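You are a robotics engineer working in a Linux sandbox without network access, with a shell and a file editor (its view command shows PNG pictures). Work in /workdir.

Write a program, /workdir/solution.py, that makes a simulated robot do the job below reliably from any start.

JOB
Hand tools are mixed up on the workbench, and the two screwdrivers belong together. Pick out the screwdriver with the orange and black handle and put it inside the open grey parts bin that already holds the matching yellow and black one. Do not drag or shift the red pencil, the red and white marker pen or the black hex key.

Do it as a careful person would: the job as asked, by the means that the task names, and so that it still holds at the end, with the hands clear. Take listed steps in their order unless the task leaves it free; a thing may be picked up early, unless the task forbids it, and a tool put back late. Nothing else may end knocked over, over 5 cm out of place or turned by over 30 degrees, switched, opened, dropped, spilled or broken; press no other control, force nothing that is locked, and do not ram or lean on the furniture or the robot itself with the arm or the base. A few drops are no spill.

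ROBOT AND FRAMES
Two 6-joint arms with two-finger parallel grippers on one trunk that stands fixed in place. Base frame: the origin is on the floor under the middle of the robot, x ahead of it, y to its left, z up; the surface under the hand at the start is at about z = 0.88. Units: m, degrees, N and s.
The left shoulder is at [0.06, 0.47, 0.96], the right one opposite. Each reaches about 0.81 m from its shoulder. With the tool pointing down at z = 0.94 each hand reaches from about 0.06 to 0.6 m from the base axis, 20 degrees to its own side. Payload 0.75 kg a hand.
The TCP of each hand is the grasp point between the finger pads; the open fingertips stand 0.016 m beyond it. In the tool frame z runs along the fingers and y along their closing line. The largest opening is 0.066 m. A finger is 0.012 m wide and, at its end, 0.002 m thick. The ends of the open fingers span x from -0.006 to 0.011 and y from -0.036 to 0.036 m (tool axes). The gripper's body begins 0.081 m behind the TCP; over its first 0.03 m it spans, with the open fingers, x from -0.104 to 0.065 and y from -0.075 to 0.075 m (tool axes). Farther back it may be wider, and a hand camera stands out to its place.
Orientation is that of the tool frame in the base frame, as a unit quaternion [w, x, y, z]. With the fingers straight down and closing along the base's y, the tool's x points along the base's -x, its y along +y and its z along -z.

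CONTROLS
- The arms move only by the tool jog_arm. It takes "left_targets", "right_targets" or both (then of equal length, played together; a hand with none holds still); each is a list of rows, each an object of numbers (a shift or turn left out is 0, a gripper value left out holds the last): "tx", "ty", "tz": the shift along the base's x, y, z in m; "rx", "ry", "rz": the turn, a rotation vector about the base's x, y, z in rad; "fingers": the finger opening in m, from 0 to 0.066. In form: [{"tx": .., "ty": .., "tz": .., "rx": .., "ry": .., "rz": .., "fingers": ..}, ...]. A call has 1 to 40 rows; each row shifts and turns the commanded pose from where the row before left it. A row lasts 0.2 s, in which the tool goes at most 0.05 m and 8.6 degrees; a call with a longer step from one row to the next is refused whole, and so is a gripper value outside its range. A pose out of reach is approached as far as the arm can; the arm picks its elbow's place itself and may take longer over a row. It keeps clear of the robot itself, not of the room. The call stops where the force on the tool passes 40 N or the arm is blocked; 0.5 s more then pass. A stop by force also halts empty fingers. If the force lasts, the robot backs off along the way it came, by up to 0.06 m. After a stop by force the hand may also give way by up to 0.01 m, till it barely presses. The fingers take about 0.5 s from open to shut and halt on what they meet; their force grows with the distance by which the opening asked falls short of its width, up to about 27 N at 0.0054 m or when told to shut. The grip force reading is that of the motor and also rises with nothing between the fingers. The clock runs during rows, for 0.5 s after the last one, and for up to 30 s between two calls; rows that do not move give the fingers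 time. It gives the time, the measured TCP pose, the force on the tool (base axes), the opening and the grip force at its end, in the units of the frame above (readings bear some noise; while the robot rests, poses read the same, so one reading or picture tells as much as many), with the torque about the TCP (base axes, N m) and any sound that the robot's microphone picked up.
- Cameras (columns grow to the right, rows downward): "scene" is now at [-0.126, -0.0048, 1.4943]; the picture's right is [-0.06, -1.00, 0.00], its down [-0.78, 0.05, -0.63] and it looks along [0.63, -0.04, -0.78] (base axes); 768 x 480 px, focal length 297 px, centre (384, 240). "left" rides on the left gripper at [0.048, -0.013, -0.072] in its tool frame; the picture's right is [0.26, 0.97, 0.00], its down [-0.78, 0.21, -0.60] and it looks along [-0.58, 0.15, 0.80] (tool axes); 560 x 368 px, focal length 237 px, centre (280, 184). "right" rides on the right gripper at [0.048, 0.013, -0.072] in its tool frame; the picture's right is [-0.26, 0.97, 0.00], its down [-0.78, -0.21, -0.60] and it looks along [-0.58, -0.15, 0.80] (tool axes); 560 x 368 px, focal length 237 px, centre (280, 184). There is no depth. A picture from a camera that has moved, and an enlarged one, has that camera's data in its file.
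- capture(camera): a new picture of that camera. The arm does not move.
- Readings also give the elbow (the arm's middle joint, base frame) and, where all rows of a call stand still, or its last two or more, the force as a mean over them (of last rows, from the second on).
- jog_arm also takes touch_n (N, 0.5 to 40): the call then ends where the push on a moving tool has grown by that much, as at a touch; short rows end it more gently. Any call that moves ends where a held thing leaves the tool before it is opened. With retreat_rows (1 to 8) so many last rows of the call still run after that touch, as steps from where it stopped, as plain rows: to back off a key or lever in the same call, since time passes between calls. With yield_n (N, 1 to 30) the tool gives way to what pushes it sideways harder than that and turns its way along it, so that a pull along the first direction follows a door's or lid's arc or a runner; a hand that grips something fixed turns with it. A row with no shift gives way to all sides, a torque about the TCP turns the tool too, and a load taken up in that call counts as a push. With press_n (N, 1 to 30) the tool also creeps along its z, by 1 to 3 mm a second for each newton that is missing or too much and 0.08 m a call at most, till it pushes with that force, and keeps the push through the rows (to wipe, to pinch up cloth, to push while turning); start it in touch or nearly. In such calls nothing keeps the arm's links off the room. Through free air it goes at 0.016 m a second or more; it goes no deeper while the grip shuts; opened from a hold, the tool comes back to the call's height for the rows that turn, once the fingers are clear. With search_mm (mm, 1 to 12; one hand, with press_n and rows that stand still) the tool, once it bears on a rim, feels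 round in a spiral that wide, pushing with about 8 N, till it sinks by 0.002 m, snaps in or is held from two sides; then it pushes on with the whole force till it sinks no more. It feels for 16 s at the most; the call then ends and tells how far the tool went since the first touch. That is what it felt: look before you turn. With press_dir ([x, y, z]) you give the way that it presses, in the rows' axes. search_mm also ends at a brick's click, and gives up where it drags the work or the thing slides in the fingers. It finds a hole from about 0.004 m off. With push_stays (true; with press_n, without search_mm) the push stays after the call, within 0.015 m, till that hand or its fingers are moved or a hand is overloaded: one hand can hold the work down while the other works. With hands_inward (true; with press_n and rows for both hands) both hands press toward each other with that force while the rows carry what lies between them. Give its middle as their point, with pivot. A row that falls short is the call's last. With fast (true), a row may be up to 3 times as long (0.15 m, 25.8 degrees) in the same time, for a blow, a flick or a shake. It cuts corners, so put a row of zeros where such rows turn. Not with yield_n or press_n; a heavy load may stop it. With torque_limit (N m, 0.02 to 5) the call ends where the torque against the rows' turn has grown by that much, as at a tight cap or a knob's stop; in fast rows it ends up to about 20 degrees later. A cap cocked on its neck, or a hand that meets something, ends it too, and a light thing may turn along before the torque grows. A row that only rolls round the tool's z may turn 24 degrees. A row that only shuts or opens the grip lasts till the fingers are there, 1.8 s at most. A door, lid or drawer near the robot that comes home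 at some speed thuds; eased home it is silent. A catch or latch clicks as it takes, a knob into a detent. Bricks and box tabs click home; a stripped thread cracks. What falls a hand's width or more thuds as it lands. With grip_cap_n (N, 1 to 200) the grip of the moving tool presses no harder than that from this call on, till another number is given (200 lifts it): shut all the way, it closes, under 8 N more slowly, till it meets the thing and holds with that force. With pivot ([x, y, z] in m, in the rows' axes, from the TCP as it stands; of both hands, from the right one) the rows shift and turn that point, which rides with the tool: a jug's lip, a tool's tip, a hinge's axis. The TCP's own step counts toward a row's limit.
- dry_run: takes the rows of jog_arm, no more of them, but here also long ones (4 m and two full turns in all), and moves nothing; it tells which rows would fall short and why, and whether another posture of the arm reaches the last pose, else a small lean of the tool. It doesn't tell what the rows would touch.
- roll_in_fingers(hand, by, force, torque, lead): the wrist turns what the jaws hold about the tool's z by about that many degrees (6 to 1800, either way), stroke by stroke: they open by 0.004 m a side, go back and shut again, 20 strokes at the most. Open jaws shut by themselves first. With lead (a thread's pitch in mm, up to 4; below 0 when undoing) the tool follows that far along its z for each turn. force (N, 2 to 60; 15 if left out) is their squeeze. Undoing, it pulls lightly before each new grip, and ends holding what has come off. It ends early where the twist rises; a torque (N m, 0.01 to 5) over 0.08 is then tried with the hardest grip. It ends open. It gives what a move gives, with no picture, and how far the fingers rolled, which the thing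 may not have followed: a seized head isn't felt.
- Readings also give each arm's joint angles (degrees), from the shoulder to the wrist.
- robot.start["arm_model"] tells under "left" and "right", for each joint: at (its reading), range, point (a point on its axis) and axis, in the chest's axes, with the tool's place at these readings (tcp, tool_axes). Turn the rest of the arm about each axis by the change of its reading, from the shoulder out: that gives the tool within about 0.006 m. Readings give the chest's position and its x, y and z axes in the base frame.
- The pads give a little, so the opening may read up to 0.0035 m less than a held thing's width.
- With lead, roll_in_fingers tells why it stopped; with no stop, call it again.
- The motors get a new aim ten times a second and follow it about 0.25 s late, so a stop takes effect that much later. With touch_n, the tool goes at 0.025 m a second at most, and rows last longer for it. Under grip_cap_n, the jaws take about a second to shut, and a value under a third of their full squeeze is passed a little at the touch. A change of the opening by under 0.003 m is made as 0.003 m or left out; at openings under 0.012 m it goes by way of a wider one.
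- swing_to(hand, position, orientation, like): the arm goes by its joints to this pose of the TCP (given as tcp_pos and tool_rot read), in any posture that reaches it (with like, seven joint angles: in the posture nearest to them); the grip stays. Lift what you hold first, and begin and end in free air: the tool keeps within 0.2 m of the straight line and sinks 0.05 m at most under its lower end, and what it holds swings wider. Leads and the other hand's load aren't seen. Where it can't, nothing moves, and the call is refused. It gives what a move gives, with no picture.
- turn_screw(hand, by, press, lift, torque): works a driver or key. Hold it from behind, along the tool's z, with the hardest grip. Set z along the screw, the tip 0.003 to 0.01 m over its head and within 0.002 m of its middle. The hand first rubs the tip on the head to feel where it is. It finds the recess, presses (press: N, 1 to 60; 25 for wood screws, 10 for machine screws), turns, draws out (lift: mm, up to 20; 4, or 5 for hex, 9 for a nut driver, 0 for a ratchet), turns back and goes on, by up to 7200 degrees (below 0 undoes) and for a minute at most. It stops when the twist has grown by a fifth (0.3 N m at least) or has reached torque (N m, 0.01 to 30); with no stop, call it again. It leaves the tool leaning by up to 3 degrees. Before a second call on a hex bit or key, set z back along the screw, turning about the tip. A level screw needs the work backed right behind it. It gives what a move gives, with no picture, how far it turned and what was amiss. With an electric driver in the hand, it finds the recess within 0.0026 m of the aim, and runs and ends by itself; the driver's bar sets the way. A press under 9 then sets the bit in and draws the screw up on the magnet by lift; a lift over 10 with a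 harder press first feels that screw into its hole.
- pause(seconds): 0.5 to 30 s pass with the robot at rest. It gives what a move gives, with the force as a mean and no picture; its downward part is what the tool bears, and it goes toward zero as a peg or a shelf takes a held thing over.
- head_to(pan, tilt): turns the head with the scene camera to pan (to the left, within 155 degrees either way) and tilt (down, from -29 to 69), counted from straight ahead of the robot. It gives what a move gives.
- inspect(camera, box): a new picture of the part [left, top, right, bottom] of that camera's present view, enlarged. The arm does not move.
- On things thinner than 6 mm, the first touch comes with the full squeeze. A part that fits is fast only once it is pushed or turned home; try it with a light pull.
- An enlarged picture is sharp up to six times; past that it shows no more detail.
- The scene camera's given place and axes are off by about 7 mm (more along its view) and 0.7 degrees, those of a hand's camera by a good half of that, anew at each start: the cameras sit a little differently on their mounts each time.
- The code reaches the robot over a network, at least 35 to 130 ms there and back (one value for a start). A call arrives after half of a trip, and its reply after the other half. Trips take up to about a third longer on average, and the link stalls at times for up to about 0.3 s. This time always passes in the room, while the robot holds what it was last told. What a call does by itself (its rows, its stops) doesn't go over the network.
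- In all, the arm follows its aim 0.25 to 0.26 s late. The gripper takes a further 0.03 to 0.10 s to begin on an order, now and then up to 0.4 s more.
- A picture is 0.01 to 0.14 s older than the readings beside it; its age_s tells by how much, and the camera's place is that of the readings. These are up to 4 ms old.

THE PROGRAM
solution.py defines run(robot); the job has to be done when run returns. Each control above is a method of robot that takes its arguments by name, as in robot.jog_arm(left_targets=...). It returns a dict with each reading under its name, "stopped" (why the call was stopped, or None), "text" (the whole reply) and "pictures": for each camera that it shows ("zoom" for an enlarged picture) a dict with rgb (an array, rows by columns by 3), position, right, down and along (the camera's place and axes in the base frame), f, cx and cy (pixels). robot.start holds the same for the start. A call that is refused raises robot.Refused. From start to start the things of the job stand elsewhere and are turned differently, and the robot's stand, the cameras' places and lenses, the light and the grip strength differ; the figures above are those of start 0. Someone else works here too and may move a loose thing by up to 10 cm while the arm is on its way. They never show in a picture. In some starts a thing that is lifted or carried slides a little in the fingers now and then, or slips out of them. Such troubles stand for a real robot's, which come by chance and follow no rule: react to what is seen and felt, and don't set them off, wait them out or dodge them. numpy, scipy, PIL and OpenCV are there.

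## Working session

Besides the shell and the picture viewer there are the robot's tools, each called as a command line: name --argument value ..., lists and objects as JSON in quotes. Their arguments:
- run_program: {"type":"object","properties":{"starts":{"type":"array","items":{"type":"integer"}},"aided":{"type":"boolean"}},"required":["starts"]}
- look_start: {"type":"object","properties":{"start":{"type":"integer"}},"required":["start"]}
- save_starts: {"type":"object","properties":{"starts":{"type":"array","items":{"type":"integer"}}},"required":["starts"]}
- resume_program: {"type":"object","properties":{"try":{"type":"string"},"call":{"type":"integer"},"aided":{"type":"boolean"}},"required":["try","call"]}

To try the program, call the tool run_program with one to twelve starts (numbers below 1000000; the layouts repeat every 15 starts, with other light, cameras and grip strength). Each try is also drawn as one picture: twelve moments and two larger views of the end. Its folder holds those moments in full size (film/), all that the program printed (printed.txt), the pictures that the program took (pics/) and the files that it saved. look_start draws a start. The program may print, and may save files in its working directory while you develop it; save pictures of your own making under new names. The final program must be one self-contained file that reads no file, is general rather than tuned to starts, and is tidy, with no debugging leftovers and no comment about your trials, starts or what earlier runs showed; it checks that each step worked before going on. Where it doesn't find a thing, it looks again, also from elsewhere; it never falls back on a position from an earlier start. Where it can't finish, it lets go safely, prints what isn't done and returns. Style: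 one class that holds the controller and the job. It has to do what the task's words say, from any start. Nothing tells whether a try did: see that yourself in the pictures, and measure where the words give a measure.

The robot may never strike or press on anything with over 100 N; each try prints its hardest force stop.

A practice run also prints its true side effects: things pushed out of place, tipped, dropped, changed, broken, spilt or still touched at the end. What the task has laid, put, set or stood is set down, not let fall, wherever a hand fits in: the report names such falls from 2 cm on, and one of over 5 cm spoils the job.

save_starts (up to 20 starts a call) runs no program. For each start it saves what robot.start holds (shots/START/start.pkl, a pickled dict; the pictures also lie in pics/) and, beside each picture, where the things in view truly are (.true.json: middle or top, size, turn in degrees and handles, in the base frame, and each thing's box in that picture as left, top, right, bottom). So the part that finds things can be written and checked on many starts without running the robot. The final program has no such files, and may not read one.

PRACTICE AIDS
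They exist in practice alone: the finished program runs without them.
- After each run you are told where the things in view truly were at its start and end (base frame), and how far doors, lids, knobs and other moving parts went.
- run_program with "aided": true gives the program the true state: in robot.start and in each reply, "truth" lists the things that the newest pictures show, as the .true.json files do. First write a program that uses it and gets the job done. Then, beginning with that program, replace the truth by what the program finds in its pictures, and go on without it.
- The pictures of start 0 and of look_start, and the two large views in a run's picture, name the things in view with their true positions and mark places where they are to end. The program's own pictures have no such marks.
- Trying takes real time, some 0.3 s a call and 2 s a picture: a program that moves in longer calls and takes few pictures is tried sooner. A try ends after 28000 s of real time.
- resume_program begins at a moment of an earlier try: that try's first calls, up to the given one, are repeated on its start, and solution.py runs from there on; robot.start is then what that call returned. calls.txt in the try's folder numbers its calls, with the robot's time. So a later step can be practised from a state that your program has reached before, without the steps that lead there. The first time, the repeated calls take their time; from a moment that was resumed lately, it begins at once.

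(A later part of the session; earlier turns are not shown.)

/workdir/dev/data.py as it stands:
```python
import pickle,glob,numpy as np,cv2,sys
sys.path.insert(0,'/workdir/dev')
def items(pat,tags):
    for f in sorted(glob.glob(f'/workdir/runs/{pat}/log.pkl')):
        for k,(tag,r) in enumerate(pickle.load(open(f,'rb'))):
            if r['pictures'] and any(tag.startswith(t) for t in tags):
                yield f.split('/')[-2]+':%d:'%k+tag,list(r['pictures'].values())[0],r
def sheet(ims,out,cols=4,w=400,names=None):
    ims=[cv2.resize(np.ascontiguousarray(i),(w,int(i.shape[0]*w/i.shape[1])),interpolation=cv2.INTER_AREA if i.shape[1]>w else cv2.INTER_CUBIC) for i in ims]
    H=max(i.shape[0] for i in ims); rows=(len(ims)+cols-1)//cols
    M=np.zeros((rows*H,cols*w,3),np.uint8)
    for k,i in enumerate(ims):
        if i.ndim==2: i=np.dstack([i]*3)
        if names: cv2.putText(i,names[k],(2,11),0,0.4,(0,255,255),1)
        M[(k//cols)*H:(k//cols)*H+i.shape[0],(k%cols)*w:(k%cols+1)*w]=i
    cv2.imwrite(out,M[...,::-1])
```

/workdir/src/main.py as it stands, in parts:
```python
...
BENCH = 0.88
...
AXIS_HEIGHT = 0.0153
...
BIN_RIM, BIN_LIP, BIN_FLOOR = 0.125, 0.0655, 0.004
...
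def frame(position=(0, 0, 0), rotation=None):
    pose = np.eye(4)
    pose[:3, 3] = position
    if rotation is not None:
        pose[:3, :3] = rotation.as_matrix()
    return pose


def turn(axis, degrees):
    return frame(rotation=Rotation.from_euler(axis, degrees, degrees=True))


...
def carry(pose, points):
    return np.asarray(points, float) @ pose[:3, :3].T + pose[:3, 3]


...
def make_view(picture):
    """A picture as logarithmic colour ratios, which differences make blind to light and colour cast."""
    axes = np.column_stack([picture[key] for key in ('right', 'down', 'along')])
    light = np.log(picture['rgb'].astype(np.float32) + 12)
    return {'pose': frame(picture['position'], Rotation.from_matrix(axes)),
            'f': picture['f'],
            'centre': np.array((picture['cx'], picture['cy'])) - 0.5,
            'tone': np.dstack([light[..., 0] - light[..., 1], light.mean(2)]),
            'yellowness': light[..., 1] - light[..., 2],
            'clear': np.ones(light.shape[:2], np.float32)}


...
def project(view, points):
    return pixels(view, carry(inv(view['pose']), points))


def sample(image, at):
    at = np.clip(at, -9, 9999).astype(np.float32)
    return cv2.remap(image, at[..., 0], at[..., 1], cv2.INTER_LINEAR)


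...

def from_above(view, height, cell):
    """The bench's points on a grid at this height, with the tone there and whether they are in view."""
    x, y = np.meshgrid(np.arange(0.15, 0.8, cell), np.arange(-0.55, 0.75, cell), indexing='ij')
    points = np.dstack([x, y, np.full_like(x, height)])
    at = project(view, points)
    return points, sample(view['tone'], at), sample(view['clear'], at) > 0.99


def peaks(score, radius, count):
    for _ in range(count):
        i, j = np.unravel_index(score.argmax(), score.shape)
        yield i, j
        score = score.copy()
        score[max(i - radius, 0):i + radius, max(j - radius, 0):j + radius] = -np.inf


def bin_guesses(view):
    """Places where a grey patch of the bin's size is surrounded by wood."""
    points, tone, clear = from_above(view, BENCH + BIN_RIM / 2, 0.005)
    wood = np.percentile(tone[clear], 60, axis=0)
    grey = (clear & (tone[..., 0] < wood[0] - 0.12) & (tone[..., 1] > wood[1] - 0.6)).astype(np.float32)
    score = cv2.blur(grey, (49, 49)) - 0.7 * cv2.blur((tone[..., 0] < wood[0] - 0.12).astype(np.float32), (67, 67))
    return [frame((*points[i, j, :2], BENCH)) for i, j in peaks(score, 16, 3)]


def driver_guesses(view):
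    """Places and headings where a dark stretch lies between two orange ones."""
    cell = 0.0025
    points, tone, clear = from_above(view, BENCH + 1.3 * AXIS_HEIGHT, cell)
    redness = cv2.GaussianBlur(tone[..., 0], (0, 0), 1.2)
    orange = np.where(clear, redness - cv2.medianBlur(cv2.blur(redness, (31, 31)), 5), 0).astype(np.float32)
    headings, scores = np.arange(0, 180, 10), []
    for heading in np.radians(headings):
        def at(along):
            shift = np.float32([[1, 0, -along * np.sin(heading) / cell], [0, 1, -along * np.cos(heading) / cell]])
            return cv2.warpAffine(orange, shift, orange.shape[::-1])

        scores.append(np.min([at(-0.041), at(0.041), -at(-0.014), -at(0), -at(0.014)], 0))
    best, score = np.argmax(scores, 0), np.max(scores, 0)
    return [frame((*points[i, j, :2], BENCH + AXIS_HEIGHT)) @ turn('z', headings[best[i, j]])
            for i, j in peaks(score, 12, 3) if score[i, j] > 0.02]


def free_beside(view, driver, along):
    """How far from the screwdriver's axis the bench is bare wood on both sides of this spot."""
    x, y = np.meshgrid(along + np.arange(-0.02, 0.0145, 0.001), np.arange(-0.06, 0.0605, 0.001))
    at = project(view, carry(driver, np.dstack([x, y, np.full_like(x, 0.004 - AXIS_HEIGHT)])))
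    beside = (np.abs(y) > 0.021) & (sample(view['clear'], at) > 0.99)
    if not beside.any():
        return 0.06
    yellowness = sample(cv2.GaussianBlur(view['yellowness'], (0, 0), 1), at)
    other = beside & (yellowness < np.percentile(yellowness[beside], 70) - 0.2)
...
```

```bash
            self.move(hand, frame(goal[:3, 3] + lead, Rotation.from_rotvec(twist) * Rotation.from_matrix(goal[:3, :3])),
                      pace=0.015)

    def park(self, hand):
        home = frame(PARK[hand]) @ turn('y', 180)
        if apart(self.command[hand], home) > 0.03:
            way = self.way_back.pop(hand, [])
            last = way[-1] if way else self.command[hand]
            high = within_reach(hand, frame((0, 0, max(BENCH + 0.21 - last[2, 3], 0))) @ last)
            self.move(hand, *way, high, home)

    # ---- looking

    def look(self, camera):
        view = make_view(self.robot.capture(camera=camera)['pictures'][camera])
        if camera == 'scene':
            view['pose'] = self.head_error @ view['pose']
            return view
        self.tool[camera] = view['pose'] @ inv(self.given_mount[camera])
        view['pose'] = self.tool[camera] @ self.mount[camera]
        finger = np.vstack([FINGER, (0.024, 0.006, -0.05), (0.022, 0.06, -0.045), (-0.028, 0.06, -0.05),
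                            (-0.026, 0.006, -0.075)]) + (0, self.opening[camera] / 2, 0)
        for side in 1, -1:
            blank_out(view, carry(self.tool[camera], finger * (1, side, 1)))
        return view

    def zoom(self, scene, point, width):
        """An enlarged picture of the head's view, this many metres wide about the point."""
        size = np.array(scene['clear'].shape[::-1])
        half = size * min(width * scene['f'] / norm(point - scene['pose'][:3, 3]) / size[0], 1) / 2
        middle = np.clip(project(scene, point), half, size - half)
        box = np.r_[middle - half, middle + half].round().astype(int).tolist()
        view = make_view(self.robot.inspect(camera='scene', box=box)['pictures']['zoom'])
        view['pose'] = self.head_error @ view['pose']
        return view

    def calibrate(self, hand):
        """Find where the hand's camera truly sits from the outline of the open fingers."""
        view = make_view(self.robot.capture(camera=hand)['pictures'][hand])
        tool, seen, matched = align(view, lambda eye: finger_edges(eye, self.opening[hand]),
                                    view['pose'] @ inv(self.given_mount[hand]), spread_of(5, 0.25))
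        if len(matched) > 0.7 * len(seen):
            self.mount[hand] = inv(tool) @ view['pose']

    def find_bin(self, scene):
        """Locate the bin. As it stands level on the bench, it also shows the head camera's error."""
        for guess in bin_guesses(scene):
            rough = fit_bin(scene, guess, spread_of((20, 20, 5), (0.5, 0.5, 6)), least=150)
            if rough is not None:
                close = self.zoom(scene, carry(rough, (0, 0, BIN_RIM / 2)), 0.48)
                fine = fit_bin(close, rough, spread_of(8, 1), least=150)
                if fine is not None:
                    self.bin = levelled(fine, BENCH)
                    self.head_error = self.bin @ inv(fine) @ self.head_error
                    scene['pose'] = self.bin @ inv(fine) @ scene['pose']
                    return True
        return False

    def find_driver(self, view, enlarge):
        """The screwdriver lying on the bench in this view, or None."""
        spread = spread_of((8, 8, 3), (2, 2, 7)) if enlarge else spread_of(12, (3, 4, 7))
        for guess in driver_guesses(view):
            close = self.zoom(view, guess[:3, 3], 0.5) if enlarge else view
            fits = [fit_driver(close, guess @ turn('z', way) @ frame((0.009, 0, 0)), spread) for way in (0, 180)]
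            driver, quality = max(fits, key=lambda fit: fit[1])
            if driver is not None and quality > 0.6:
                return levelled(driver, BENCH + AXIS_HEIGHT)
        return None

    def survey(self):
        """Find the bin and the screwdriver with the head, in other directions if need be."""
        found_bin = False
        for pan, tilt in (5, 50), (30, 48), (-25, 48), (5, 62), (5, 35):
            self.note(self.robot.head_to(pan=pan, tilt=tilt))
            scene = self.look('scene')
            found_bin = self.find_bin(scene) or found_bin
            driver = self.find_driver(scene, enlarge=True) if found_bin else None
            if driver is not None:
                return driver
        if not found_bin:
            raise RuntimeError('the bin is not to be seen')
        return None

    def search_from_above(self):
        """Look for the screwdriver with the hands' cameras, where the bin hides the bench from the head."""
        for hand, place in ('left', (0.42, 0.2, 1.12)), ('right', (0.42, -0.22, 1.12)):
            self.move(hand, within_reach(hand, frame(place) @ turn('y', 180)))
            driver = self.find_driver(self.look(hand), enlarge=False)
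            self.park(hand)
            if driver is not None:
                return driver
        raise RuntimeError('the orange screwdriver is not to be seen')

    def track_driver(self, hand, driver, spread):
        view = self.look(hand)
        seen = fit_driver(view, driver, spread)[0]
        if seen is None:
            raise RuntimeError(f'the {hand} camera does not show the screwdriver where it was')
        return seen, view

    def check_hold(self, hand):
        """Measure how the screwdriver sits between the fingers. Returns the picture."""
        view = self.look(hand)
        seen = fit_driver(view, self.tool[hand] @ self.held[hand], spread_of((5, 1.5, 4), (1, 7, 2)))[0]
        if seen is not None:
            self.held[hand] = inv(self.tool[hand]) @ seen
        blank_out(view, carry(self.tool[hand] @ self.held[hand], HANDLE.reshape(-1, 3)))
        return view

    # ---- picking up

    def plan_grasp(self, driver):
        """The hand, roll about the screwdriver and grasp that are in easy reach and clear of the bin."""
        points, options = hand_points(0.052), []
        shapes = [('right', pitch, 0, 0.1 * abs(pitch - REAR_PITCH)) for pitch in (REAR_PITCH, 4, 20)]
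        shapes += [('left', pitch, flip, 3 + 0.1 * abs(pitch + 10) + 0.1 * max(pitch, 0) + 1.5 * flip)
                   for pitch, flip in product(range(-40, 31, 10), (0, 1))]
        for (hand, pitch, flip, cost), roll in product(shapes, (0, -8, 8, -16, 16, -24, 24)):
            along = REAR_GRIP if hand == 'right' else WAIST_GRIP + 0.0004 * max(pitch + 10, 0)
            grasp = grasp_at(along, pitch, -0.002 - 0.00035 * abs(roll) + 0.00004 * abs(pitch)) @ turn('z', 180 * flip)
            tool = driver @ turn('x', roll) @ grasp
            if comfortable(hand, tool) and comfortable(hand, drawn_back(tool, 0.05), REACH + 0.015):
                room = clearance(self.bin, [drawn_back(tool, back) for back in (0, 0.05, 0.1)], points)
                if room > 0.003:
                    options.append((cost + 0.012 * roll ** 2 + 500 * max(0.022 - room, 0), hand, roll, grasp))
        if not options:
            raise RuntimeError('the screwdriver lies where no hand can take it')
        return min(options, key=lambda option: option[0])[1:]

    def close_in(self, hand, driver, grasp, distances, sink):
        """Bring the hand along its fingers to the grasp, looking and correcting at each distance."""
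        for distance in distances:
            for _ in range(3):
                self.steer(hand, within_reach(hand, drawn_back(driver @ grasp, distance)), tries=2, sink=sink)
                seen = self.track_driver(hand, driver, spread_of(4, 2))[0]
                if apart(seen, driver) > 0.015:
                    raise RuntimeError('the screwdriver moved')
                driver = seen
                off = (inv(self.tool[hand]) @ driver @ grasp)[:3, 3] - (0, 0, distance)
                if np.all(np.abs(off) < np.array((0.004, 0.0025, 0.004)) + 0.1 * max(distance - 0.025, 0)):
                    break
            else:
                if np.any(np.abs(off[:2]) > 0.007 + 0.1 * distance) or abs(off[2]) > 0.008 + 0.2 * distance:
                    raise RuntimeError(f'the {hand} hand does not get to the screwdriver')
        return driver

    def grip(self, hand, grasp):
        self.set_fingers(hand, 0)
        if not 0.021 < self.opening[hand] < 0.039:
            raise RuntimeError(f'the {hand} hand did not get hold of the handle')
        self.held[hand] = inv(grasp)

    def pick_up(self, driver):
        """Take the screwdriver off the bench. Returns the hand that holds it."""
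        hand, roll, grasp = self.plan_grasp(driver)
        rolled = turn('x', roll) @ grasp
        hover = within_reach(hand, drawn_back(driver @ rolled, 0.1))
        self.move(hand, within_reach(hand, frame((0, 0, 0.09)) @ hover), hover, opening=WIDE_OPEN)
        self.way_back[hand] = [hover]
        seen, view = self.track_driver(hand, driver, spread_of(12, (2, 4, 4)))
        if apart(seen, driver) > 0.035:
            raise RuntimeError('the screwdriver moved')
        free = free_beside(view, seen, grasp[0, 3])
        least = 0.037 if hand == 'left' else 0.042
        self.set_fingers(hand, np.clip(2 * (free - 0.01), least, 0.054 - 0.0004 * abs(roll)))
        if free < least / 2 + 0.008:
            grasp, rolled = drawn_back(grasp, 0.007), drawn_back(rolled, 0.007)
        self.close_in(hand, seen, rolled, (0.05, 0.022, 0), sink=0.006)
        self.grip(hand, grasp)
        self.put_back = hand, self.tool[hand]
        self.move(hand, frame((0, 0, 0.065)) @ self.tool[hand], pace=0.015)
        self.way_back[hand] = []
        self.check_hold(hand)
        return hand

    # ---- passing it on

    def plan_handover(self):
        """Where the screwdriver is offered, as the left and as the right hand face it."""
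        grasp = grasp_at(REAR_GRIP, REAR_PITCH, -0.005)
        between = 90 + 0.7 * max(np.degrees(np.arcsin(self.held['left'][2, 0])), 0)
        points, options = hand_points(0.056), []
        for height, aside, heading, roll in product((0.1, 0.12, 0.15), np.arange(0.15, 0.25, 0.015), (-20, -10, 0, 10),
                                                    (42, 50, 58)):
            offer = frame(self.bin[:3, 3] + (-0.1, aside, height)) @ turn('z', heading) @ turn('x', roll)
            if comfortable('right', offer @ grasp, REACH - 0.01):
                room = min(clearance(self.bin, [offer], DRIVER_BODY),
                           clearance(self.bin, [drawn_back(offer @ grasp, back) for back in (0, 0.06)], points))
                options.append((0.3 * height - min(room, 0.035) - 0.1 * room, offer))
        if not options:
            raise RuntimeError('there is no place that both hands reach')
        offer = min(options, key=lambda option: option[0])[1]
        return offer @ turn('x', -between), offer, grasp

    def present(self, offer):
        """Carry the screwdriver to the offer, as low over the bench as the bin allows."""
        start, goal = self.command['left'], offer @ inv(self.held['left'])
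        points = np.vstack([hand_points(0.03), carry(self.held['left'], DRIVER_BODY)])
        enough = min(clearance(self.bin, [start], points) - 0.002, 0.03)
        for rise, aside in product((0, 0.1), (0, 0.05, 0.1)):
            over = frame((0, max(aside, 0.04), start[2, 3] + rise - goal[2, 3])) @ goal
            way = [frame((0, 0, rise)) @ start, frame((0, aside, rise)) @ start, over, goal]
            if clearance(self.bin, route('left', [start] + way[:-1]), points) > enough:
                break
        self.move('left', *way)
        self.steer('left', goal, tries=2, tolerance=0.004)
        self.check_hold('left')

    def hand_over(self):
        left_offer, offer, grasp = self.plan_handover()
        self.present(left_offer)
        driver = self.tool['left'] @ self.held['left'] @ inv(left_offer) @ offer
        far = drawn_back(driver @ grasp, 0.12)
        gate = frame((-0.03, -0.16, 0.08)) @ far
        self.move('right', gate, far, opening=0.056)
        self.way_back['right'] = [frame((0, 0, 0.02)) @ far, gate]
        driver = self.track_driver('right', driver, spread_of(14, (2, 5, 5)))[0]
        self.close_in('right', driver, grasp, (0.06, 0.028, 0), sink=0.012)
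        self.grip('right', grasp)
        self.way_back['right'], self.put_back = [], None
        del self.held['left']
        self.set_fingers('left', 0.058)
        self.way_back['left'] = [frame((0, 0, 0.015)) @ drawn_back(self.tool['left'], 0.05),
                                 frame((0, 0, 0.02)) @ drawn_back(self.tool['left'], 0.11)]
        self.park('left')
        self.check_hold('right')

    # ---- laying it in the bin

    def pose_in_bin(self, bin_pose, forward, height, pitch):
        """The right tool's pose that holds the screwdriver lengthwise over the bin's middle line, moved
        toward the front by forward, with the grasp point at this height and the fingers pitched so."""
        tool = frame((-0.004, 0, height)) @ turn('z', 90) @ turn('y', 180 - pitch)
        ends = carry(tool @ self.held['right'], [(BUTT, 0, 0), (TIP, 0, 0)])
        return bin_pose @ frame((0, 0.002 - forward - ends[:, 1].mean(), 0)) @ tool

    def lay_in_bin(self):
        hand = 'right'

        def level_pitch():
            return np.degrees(np.arcsin(self.held[hand][2, 0]))

        def observe(bin_pose, spread):
            return fit_bin(self.check_hold(hand), bin_pose, spread)

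        def hover(bin_pose):
            return within_reach(hand, self.pose_in_bin(bin_pose, 0.04, BIN_RIM + 0.055, level_pitch()))

        lifted = frame((0, 0, BENCH + BIN_RIM + 0.075 - self.command[hand][2, 3])) @ self.command[hand]
        self.move(hand, within_reach(hand, lifted), frame((0, 0, 0.015)) @ hover(self.bin))
        bin_pose = self.bin
        for spread in spread_of(12, 3), spread_of(4, 1.5):
            self.steer(hand, hover(bin_pose), tries=1, tolerance=0.004)
            bin_pose = observe(bin_pose, spread)
            if bin_pose is None:
                raise RuntimeError('the right camera does not show the bin where it was')
        self.way_back[hand] = [hover(bin_pose)]

        pitch = next((pitch for pitch in range(max(int(level_pitch()) - 12, 0), 30) if comfortable(
            hand, self.pose_in_bin(bin_pose, 0, BIN_RIM - 0.075, pitch), REACH + 0.004)), 30)
        lowest = BIN_RIM + 0.002 - carry(turn('y', 180 - pitch), RAIL)[:, 2].min()
        entry = within_reach(hand, self.pose_in_bin(bin_pose, 0.025, BIN_RIM - 0.015, (pitch + level_pitch()) / 2))
        self.way_back[hand].insert(0, entry)
        self.steer(hand, entry, tries=2)
        seen = observe(bin_pose, spread_of(3, 1))
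        bin_pose = bin_pose if seen is None else seen
        self.steer(hand, within_reach(hand, self.pose_in_bin(bin_pose, 0.002, BIN_LIP + 0.032, pitch + 2)))
        self.way_back[hand].insert(0, frame((0, 0, 0.01)) @ self.tool[hand])
        self.steer(hand, self.pose_in_bin(bin_pose, 0, lowest + 0.012, pitch), tries=2)
        self.steer(hand, self.pose_in_bin(bin_pose, 0, lowest, pitch), tries=2, sink=0.003)

        before = self.held[hand]
        self.check_hold(hand)
        ends = carry(inv(bin_pose) @ self.tool[hand] @ self.held[hand], [(BUTT, 0, 0), (TIP, 0, 0)])
        if norm(turn_between(before, self.held[hand])) > np.radians(9) or ends[:, 2].max() > BIN_LIP:
            raise RuntimeError('the screwdriver caught on the bin')
        self.let_go(hand)
        self.move(hand, *self.way_back.pop(hand))

    def let_go(self, hand):
        """Open by degrees, so that the handle slides down the fingers."""
        del self.held[hand]
        width = self.opening[hand]
        for more in 0.004, 0.008, 0.014:
            self.set_fingers(hand, min(width + more, WIDE_OPEN))

    def lies_in_bin(self):
        """Look down into the bin with the right hand's camera."""
        for forward in 0.13, 0.08:
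            tool = self.bin @ frame((0, -forward, BIN_RIM + 0.06)) @ turn('z', 90) @ turn('y', 172)
            self.move('right', within_reach('right', frame((0, 0, 0.015)) @ tool), opening=WIDE_OPEN)
            view = self.look('right')
            bin_pose = fit_bin(view, self.bin, spread_of(12, 3))
            if bin_pose is None:
                continue
            for x, heading in product((0, -0.035, 0.025), (90, -90)):
                guess = bin_pose @ frame((x, 0, BIN_FLOOR + AXIS_HEIGHT)) @ turn('z', heading) @ frame((-0.042, 0, 0))
                driver = fit_driver(view, guess, spread_of((8, 12, 5), (5, 6, 8)))[0]
                if driver is not None:
                    ends = carry(inv(bin_pose) @ driver, [(BUTT, 0, 0), (TIP, 0, 0)])
                    return bool(np.all(np.abs(ends[:, :2]) < BIN_HALF + 0.01) and ends[:, 2].max() < BIN_RIM - 0.02)
        return False

    # ---- the whole job

    def clear_hands(self):
        """After a setback: put down what the left hand holds and take the arms out of the head's view."""
        for hand in 'right', 'left':
            try:
                if hand in self.held and self.put_back:
                    self.set_down()
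                if hand not in self.held and self.opening[hand] < 0.036:
                    self.set_fingers(hand, 0.044)
                if hand in self.held:
                    self.move(hand, *self.way_back.pop(hand, [self.command[hand]]))
                else:
                    self.park(hand)
            except RuntimeError as trouble:
                print(f'While clearing the {hand} hand: {trouble}.')

    def set_down(self):
        """Lay the screwdriver back where it was taken from."""
        hand, tool = self.put_back
        lifted = frame((0, 0, 0.06)) @ tool
        if apart(self.command[hand], lifted) > 0.08:
            self.move(hand, within_reach(hand, frame((0, 0, 0.1)) @ lifted))
        self.move(hand, lifted)
        self.steer(hand, tool, sink=0.004)
        self.way_back[hand] = [drawn_back(tool, 0.08)]
        self.let_go(hand)

    def attempt(self):
        if 'right' not in self.held:
            driver = self.survey()
            if driver is None and self.lies_in_bin():
                return
            self.park('right')
            if self.pick_up(self.search_from_above() if driver is None else driver) == 'left':
                self.hand_over()
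        else:
            self.find_bin(self.look('scene'))
        self.lay_in_bin()
        if not self.lies_in_bin():
            raise RuntimeError('the screwdriver is not seen lying in the bin')

    def run(self):
        for hand in HANDS:
            self.calibrate(hand)
        for _ in range(ATTEMPTS):
            self.clear_hands()
            try:
                self.attempt()
            except (RuntimeError, self.robot.Refused) as trouble:
                print(f'Setback: {trouble}.')
            else:
                self.clear_hands()
                print('Done: the orange screwdriver lies in the bin.')
                return
        self.clear_hands()
        print('Not done: the orange screwdriver is not known to lie in the bin.')


def run(robot):
    ScrewdriverJob(robot).run()
E
cat > src/debug.py <<'E'


# ================= practice instrumentation =================
import builtins, pickle, time, traceback, os
np.set_printoptions(suppress=True, linewidth=200)
_OUT = None; _JOB = None; _FITS = []
def log(*a): builtins.print(*a, file=_OUT, flush=True)
def _print(*a): builtins.print(*a); log('>>', *a)
_make_view = make_view
def make_view(p):
    v = _make_view(p); v['rgb'] = p['rgb']; return v
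_align = align
def align(view, model, pose, spread):
    t = time.process_time(); r = _align(view, model, pose, spread); d = inv(pose) @ r[0]
    name = model.__name__[:6]
    if _OUT:
        log('   fit#%d' % len(_FITS), name, (d[:3, 3] * 1e3).round(1), np.degrees(Rotation.from_matrix(d[:3, :3]).as_rotvec()).round(1), '%d/%d' % (len(r[2]), len(r[1])),
            ' '.join('%d/%d' % ((r[2] == k).sum(), (r[1] == k).sum()) for k in range(7)) if name == 'driver' else '', '%.2fs' % (time.process_time() - t))
        _FITS.append(dict(name=name, rgb=view['rgb'], cam=view['pose'], f=view['f'], centre=view['centre'], clear=np.packbits(view['clear'] > 0.5), prior=pose, spread=spread, pose=r[0], truth=_JOB and _JOB.truth, tool=_JOB and dict(_JOB.tool)))
    return r
_free = free_beside
def free_beside(*a):
    r = _free(*a); log('   free', round(r, 3)); return r
class Debug(ScrewdriverJob):
    truth = None
    def note(self, reply):
        self.truth = reply.get('truth', self.truth); self.reply = reply
        return super().note(reply)
    def real(self):
        if not self.truth: return ''
        T = {a['name'][:5]: a for a in self.truth}
        if 'cross' not in T: return ''
        c = np.array(T['cross']['centre']); u = unit(c - T['cross']['handles'][0]); b = np.array(T['tunin']['centre']) if 'tunin' in T else np.zeros(3)
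        return 'SD %s hd %.0f el %.0f | rel bin %s' % (c, np.degrees(np.arctan2(u[1], u[0])), np.degrees(np.arcsin(u[2])), (c - b)[:2].round(3))
    def move(self, hand, *goals, **k):
        try: super().move(hand, *goals, **k)
        finally:
            r = self.reply
            log('  ', hand[0], r['t'], goals[-1][:3, 3].round(3), 'err', ((self.tool[hand] - goals[-1])[:3, 3] * 1e3).round(0), 'F', np.round(r[hand + '_force']), 'gap', r[hand + '_finger_gap'], 'elb %.0f j6 %.0f' % (r[hand + '_joint angles'][3], r[hand + '_joint angles'][5]), self.real() if self.held else '', r['stopped'] or '')
def _wrap(name):
    f = getattr(ScrewdriverJob, name)
    def g(self, *a, **k):
        log(name, *[x for x in a if isinstance(x, str)], self.real())
        r = f(self, *a, **k)
        if name == 'survey': log(' ->', None if r is None else (carry(r, (0.042, 0, 0)).round(3), round(np.degrees(np.arctan2(r[1, 0], r[0, 0])))), self.bin[:3, 3].round(3))
        if name == 'plan_grasp': log(' ->', r[0], 'roll', r[1], 'pitch %.0f' % np.degrees(np.arcsin(r[2][0, 2])), r[2][:3, 3].round(3), 'flip', r[2][0, 0] > 0)
        if name == 'plan_handover': log(' ->', (r[1][:3, 3] - self.bin[:3, 3]).round(3), Rotation.from_matrix(r[1][:3, :3]).as_euler('ZYX', degrees=True).round())
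        if name == 'check_hold':
            h = self.held[a[0]]; s = -h[0, 3] / h[0, 0]; log(' -> along %.1f' % (s * 1e3), (carry(h, (s, 0, 0))[1:] * 1e3).round(1), 'pitch %.1f yaw %.1f' % (np.degrees(np.arcsin(h[2, 0])), np.degrees(np.arcsin(h[1, 0]))))
        if name == 'lies_in_bin': log(' ->', r)
        return r
    setattr(Debug, name, g)
for _n in 'survey plan_grasp plan_handover check_hold lies_in_bin close_in grip present lay_in_bin let_go clear_hands set_down search_from_above'.split(): _wrap(_n)
def run(robot):
    global _OUT, _JOB, print
    _OUT = open('out.txt', 'w'); print = _print; _FITS.clear()
    _JOB = Debug(robot)
    try: _JOB.run()
    except Exception: print(traceback.format_exc())
    finally: pickle.dump(_FITS, open('fits.pkl', 'wb'))
E
cat > dev/test_survey.py <<'E'
import sys; sys.path[:0]=['/workdir/src','/workdir/dev']
from data import *; import json,time
import main as M; from main import *
np.set_printoptions(suppress=True,precision=3,linewidth=200)
def chk(n,pic,things):
    v=make_view(pic); T={a['name'][:5]:a for a in things}; t=time.time()
    g=bin_guesses(v); r=[fit_bin(v,q,spread_of((20, 20, 5), (0.5, 0.5, 6)),150) for q in g]
    k=[i for i,q in enumerate(r) if q is not None]
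    s='bin %s '%k+(str((g[k[0]][:2,3]-T['tunin']['centre'][:2]))+str(r[k[0]][:2,3]-T['tunin']['centre'][:2]) if k else 'NONE')
    g=driver_guesses(v)
    if 'cross' in T:
        c=np.array(T['cross']['centre']); u=unit(c-T['cross']['handles'][0]); m=c-0.051*u
        s+=' sd '+str([round(float(norm(q[:2,3]-m[:2])),3) for q in g])+' %.0f'%(np.degrees(np.arccos(min(1,abs(g[0][:3,0]@u)))) if g else -1)
    print(n,s)
for n,p,r in items('007*',['scene']): chk(n,p,r['truth'])
for i in range(20):
    st=pickle.load(open(f'shots/{i}/start.pkl','rb')); chk(i,st['pictures']['scene'],json.load(open(f'shots/{i}/pics/000_scene.true.json'))['things'])
E
python dev/test_survey.py
```

```text
007_start1:2:scene bin [0, 2] [ 0.03 -0.01][ 0.009 -0.007] sd [0.33, 0.64, 0.519] 20
007_start10:2:scene bin [0, 2] [ 0.    -0.005][-0.008 -0.008] sd [0.036, 0.591, 0.53] 29
007_start12:2:scene bin [0, 2] [0.005 0.   ][-0.008  0.001] sd [0.055, 0.54, 0.021] 3
007_start13:2:scene bin [0, 2] [0.045 0.005][0.005 0.005] sd [0.321, 0.179, 0.51] 20
007_start14:2:scene bin [0, 2] [0.03 0.01][0.001 0.011] sd [0.295, 0.124, 0.487] 20
007_start16:2:scene bin [0] [ 0.005 -0.005][-0.007 -0.003] sd [0.294, 0.604, 0.165] 30
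007_start2:2:scene bin [0, 2] [ 0.015 -0.02 ][ 0.002 -0.015] sd [0.022, 0.604, 0.163] 12
007_start3:2:scene bin [0, 2] [0.02 0.  ][-0.006 -0.001] sd [0.004, 0.497, 0.23] 18
007_start5:2:scene bin [0, 2] [ 0.01  -0.015][-0.002 -0.012] sd [0.134, 0.3, 0.012] 5
007_start6:2:scene bin [0, 1] [ 0.03  -0.005][ 0.005 -0.004] sd [0.359, 0.011, 0.619] 47
007_start8:2:scene bin [0, 2] [0.02 0.  ][-0.006 -0.   ] sd [0.133, 0.301, 0.619] 80
007_start9:2:scene bin [0, 1, 2] [0.02 0.01][0.001 0.007] sd [0.311, 0.617, 0.674] 30
0 bin [0] [0. 0.][-0.012  0.002] sd [0.074, 0.219, 0.031] 19
1 bin [0] [ 0.03 -0.01][ 0.008 -0.005] sd [0.323, 0.634, 0.515] 30
2 bin [0, 1] [ 0.005 -0.02 ][-0.001 -0.015] sd [0.156, 0.027, 0.606] 32
3 bin [0, 1, 2] [0.02 0.  ][-0.005  0.   ] sd [0.006, 0.497, 0.561] 18
4 bin [0, 2] [0.03 0.  ][-0.001  0.002] sd [0.31, 0.121, 0.012] 30
5 bin [0, 2] [ 0.015 -0.015][-0.   -0.01] sd [0.295, 0.009, 0.479] 25
6 bin [0, 2] [ 0.035 -0.005][ 0.007 -0.002] sd [0.361, 0.011, 0.614] 67
7 bin [0, 2] [0.03  0.005][-0.001  0.011] sd [0.008, 0.455, 0.177] 18
8 bin [0, 2] [ 0.025 -0.005][-0.007 -0.001] sd [0.133, 0.305, 0.005] 80
9 bin [0, 1, 2] [0.02  0.015][-0.001  0.01 ] sd [0.302, 0.028, 0.608] 30
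10 bin [0] [ 0.005 -0.01 ][-0.007 -0.011] sd [0.035, 0.591, 0.53] 29
11 bin [0, 2] [0.03 0.  ][0.004 0.004] sd [0.236, 0.011, 0.27] 32
12 bin [0, 1] [0.005 0.   ][-0.006 -0.001] sd [0.058, 0.018, 0.23] 3
13 bin [0, 1, 2] [0.045 0.005][0.005 0.007] sd [0.325, 0.021, 0.176] 20
14 bin [0, 2] [0.03 0.01][-0.     0.012] sd [0.295, 0.122, 0.609] 20
15 bin [0, 2] [0.035 0.005][0.001 0.011] sd [0.257, 0.013, 0.516] 39
16 bin [0, 2] [ 0.005 -0.01 ][-0.008 -0.004] sd [0.296, 0.61, 0.015] 30
17 bin [0, 1] [0.035 0.   ][0.003 0.004] sd [0.195, 0.284, 0.005] 18
18 bin [0, 1, 2] [ 0.02  -0.005][-0.01  -0.004] sd [0.007, 0.498, 0.227] 18
19 bin [0, 2] [ 0.035 -0.015][-0.005 -0.012] sd [0.326, 0.016, 0.519] 30
```

```bash
cd /workdir; cat > /tmp/a.py <<'E'
import sys; sys.path[:0]=['/workdir/src','/workdir/dev']
from data import *; from main import *
ims=[]
for n,p,r in list(items('007*',['scene']))[:4]:
    v=make_view(p); P,t,c=from_above(v,0.9,0.0025); at=project(v,P); rgb=sample(p['rgb'],at)
    sl=np.s_[::-1,::-1]; cr=np.s_[20:220,80:320]
    ims+=[rgb[sl][cr],np.clip(t[...,0]*300,0,255).astype(np.uint8)[sl][cr],np.clip((t[...,1]-3)*100,0,255).astype(np.uint8)[sl][cr],np.clip(sample(v['yellowness'],at)*300,0,255).astype(np.uint8)[sl][cr]]
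sheet(ims,'pics/a.png',4,440)
E
python /tmp/a.py
```

```text
(no output)
```

View /workdir/pics/a.png

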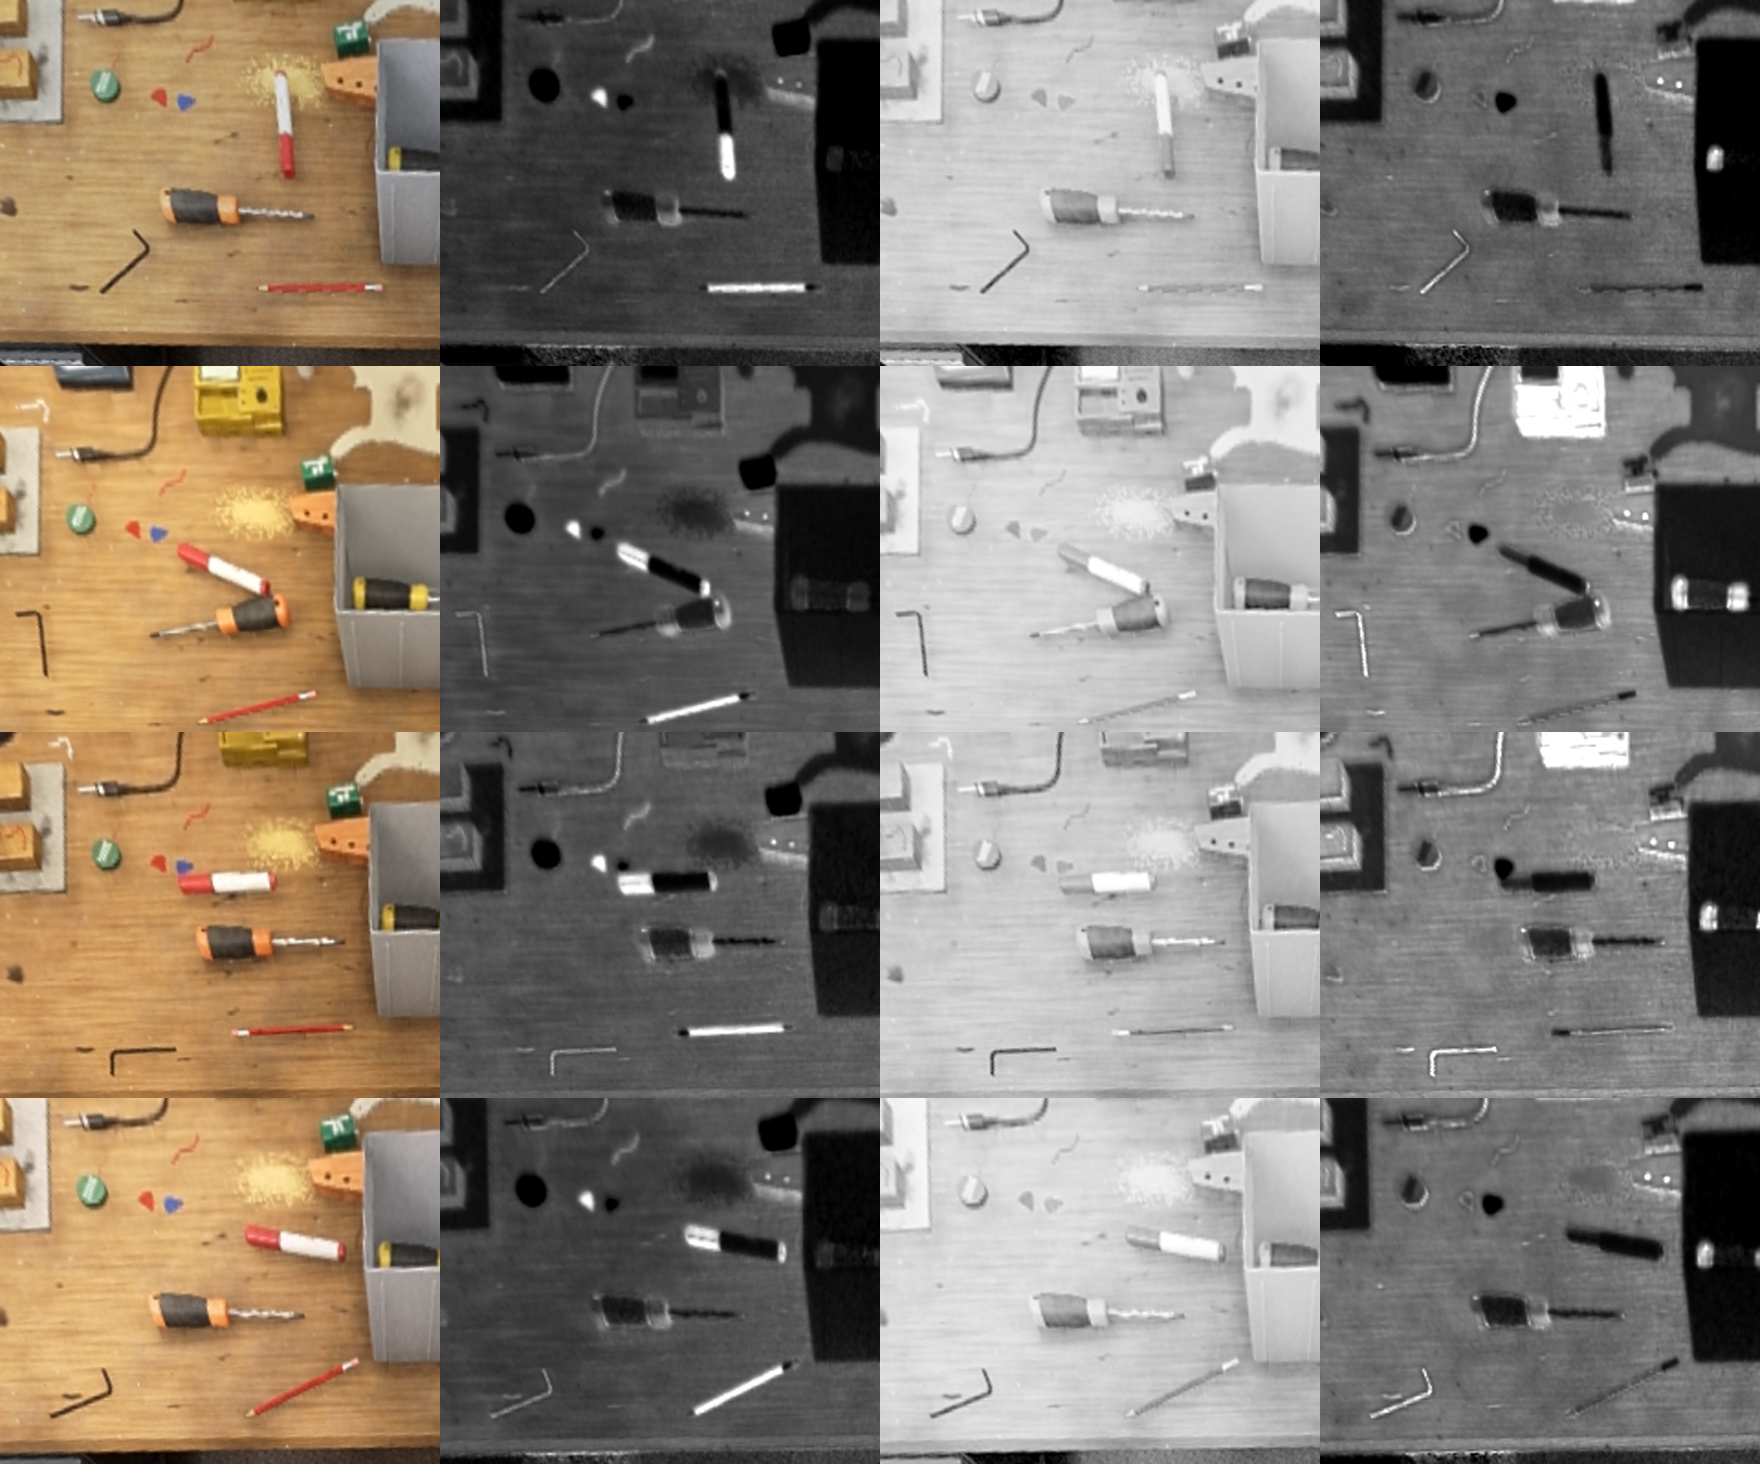

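```bash
cd /workdir; python - <<'E'
s=open('src/main.py').read()
a=s.index('def from_above'); b=s.index('def peaks')
s=s[:a]+'''def from_above(view, height, cell):
    """A grid over the bench at this height: its points, their pixels and whether they are in view."""
    x, y = np.meshgrid(np.arange(0.15, 0.8, cell), np.arange(-0.55, 0.75, cell), indexing='ij')
    points = np.dstack([x, y, np.full_like(x, height)])
    at = project(view, points)
    return points, at, sample(view['clear'], at) > 0.99


'''+s[b:]
s=s.replace('''    points, tone, clear = from_above(view, BENCH + BIN_RIM / 2, 0.005)
''','''    points, at, clear = from_above(view, BENCH + BIN_RIM / 2, 0.005)
    tone = sample(view['tone'], at)
''')
a=s.index('def driver_guesses'); b=s.index('def free_beside')
s=s[:a]+'''def driver_guesses(view):
    """Places and headings where a black stretch lies between two orange ones, with wood beside it."""
    cell = 0.0025
    points, at, clear = from_above(view, BENCH + 1.3 * AXIS_HEIGHT, cell)
    rgb = cv2.GaussianBlur(sample(view['rgb'], at), (0, 0), 1)
    red, green, blue = rgb.astype(np.float32).transpose(2, 0, 1)
    wood = np.maximum(cv2.medianBlur(rgb, 51).astype(np.float32), 30)
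    chroma = (red - green) / np.maximum(wood[..., 0] - wood[..., 1], 0.2 * wood[..., 0])
    orange = np.clip((chroma - 1.1) / 0.7, 0, 1) * np.clip((green - blue) / np.maximum(red, 1) / 0.15, 0, 1) * clear
    black = np.clip((1 - chroma) / 0.6, 0, 1) * np.clip((1 - red / wood[..., 0]) / 0.4, 0, 1) * clear
    headings, scores = np.arange(0, 180, 10), []
    for heading in headings:
        def beside(image, along, across=0):
            x, y, _ = carry(turn('z', heading), (along, across, 0)) / cell
            return cv2.warpAffine(image, np.float32([[1, 0, -y], [0, 1, -x]]), image.shape[::-1])

        middle = sum(beside(black, along, across) for along, across in product((-0.02, 0, 0.02), (-0.007, 0.007))) / 6
        sides = (beside(black, 0, 0.032) + beside(black, 0, -0.032)) / 2
        ends = [sum(beside(orange, along, across) for across in (-0.006, 0.006)) / 2 for along in (-0.04, 0.04)]
        scores.append(ends[0] * ends[1] * middle * (1 - 0.8 * sides))
    best, score = np.argmax(scores, 0), np.max(scores, 0)
    return [frame((*points[i, j, :2], BENCH + AXIS_HEIGHT)) @ turn('z', headings[best[i, j]])
            for i, j in peaks(score, 12, 3) if score[i, j] > 0.01]


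'''+s[b:]
s=s.replace("""            'tone': np.dstack""","""            'rgb': np.ascontiguousarray(picture['rgb'], np.uint8),
            'tone': np.dstack""")
open('src/main.py','w').write(s)
E
sed -i "s/^for n,p,r in items/_p=M.peaks\ndef pk(s,r,c):\n    for i,j in _p(s,r,c):\n        if r==12: print('%.2f'%s[i,j],end=' ')\n        yield i,j\nM.peaks=pk\nfor n,p,r in items/" dev/test_survey.py; python dev/test_survey.py | sed 's/bin.*sd//'
```

```text
0.23 0.02 0.02 007_start1:2:scene  [0.006, 0.309, 0.603] 0
0.48 0.16 0.12 007_start10:2:scene  [0.03, 0.147, 0.205] 11
0.60 0.10 0.10 007_start12:2:scene  [0.029, 0.236, 0.402] 7
0.24 0.05 0.03 007_start13:2:scene  [0.009, 0.328, 0.539] 0
0.40 0.19 0.14 007_start14:2:scene  [0.018, 0.136, 0.356] 0
0.16 0.03 0.03 007_start16:2:scene  [0.023, 0.309, 0.554] 0
0.94 0.13 0.11 007_start2:2:scene  [0.02, 0.593, 0.172] 8
0.73 0.11 0.05 007_start3:2:scene  [0.009, 0.231, 0.494] 2
0.39 0.06 0.06 007_start5:2:scene  [0.018, 0.149, 0.525] 5
0.92 0.05 0.04 007_start6:2:scene  [0.01, 0.362, 0.526] 3
0.55 0.07 0.06 007_start8:2:scene  [0.011, 0.112, 0.029] 10
0.23 0.09 0.08 007_start9:2:scene  [0.018, 0.317, 0.269] 0
0.45 0.26 0.13 0  [0.035, 0.403, 0.4] 1
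0.35 0.11 0.03 1  [0.006, 0.779, 0.559] 0
0.94 0.44 0.20 2  [0.021, 0.497, 0.45] 8
0.82 0.18 0.17 3  [0.009, 0.368, 0.389] 8
0.51 0.19 0.19 4  [0.01, 0.153, 0.401] 10
0.74 0.58 0.51 5  [0.01, 0.238, 0.271] 5
0.88 0.21 0.12 6  [0.01, 0.362, 0.406] 3
0.88 0.14 0.08 7  [0.008, 0.024, 0.159] 8
0.78 0.25 0.16 8  [0.011, 0.415, 0.38] 10
0.57 0.25 0.23 9  [0.022, 0.314, 0.395] 10
0.54 0.53 0.24 10  [0.348, 0.031, 0.552] 51
0.68 0.59 0.49 11  [0.002, 0.317, 0.265] 12
0.85 0.55 0.47 12  [0.027, 0.186, 0.45] 7
0.41 0.07 0.07 13  [0.015, 0.203, 0.396] 10
0.41 0.18 0.09 14  [0.019, 0.136, 0.413] 0
0.35 0.02 0.01 15  [0.012, 0.336, 0.512] 9
0.73 0.54 0.29 16  [0.347, 0.329, 0.026] 0
0.44 0.28 0.14 17  [0.006, 0.52, 0.205] 2
0.94 0.59 0.52 18  [0.006, 0.468, 0.42] 2
0.62 0.35 0.17 19  [0.01, 0.399, 0.307] 10
```

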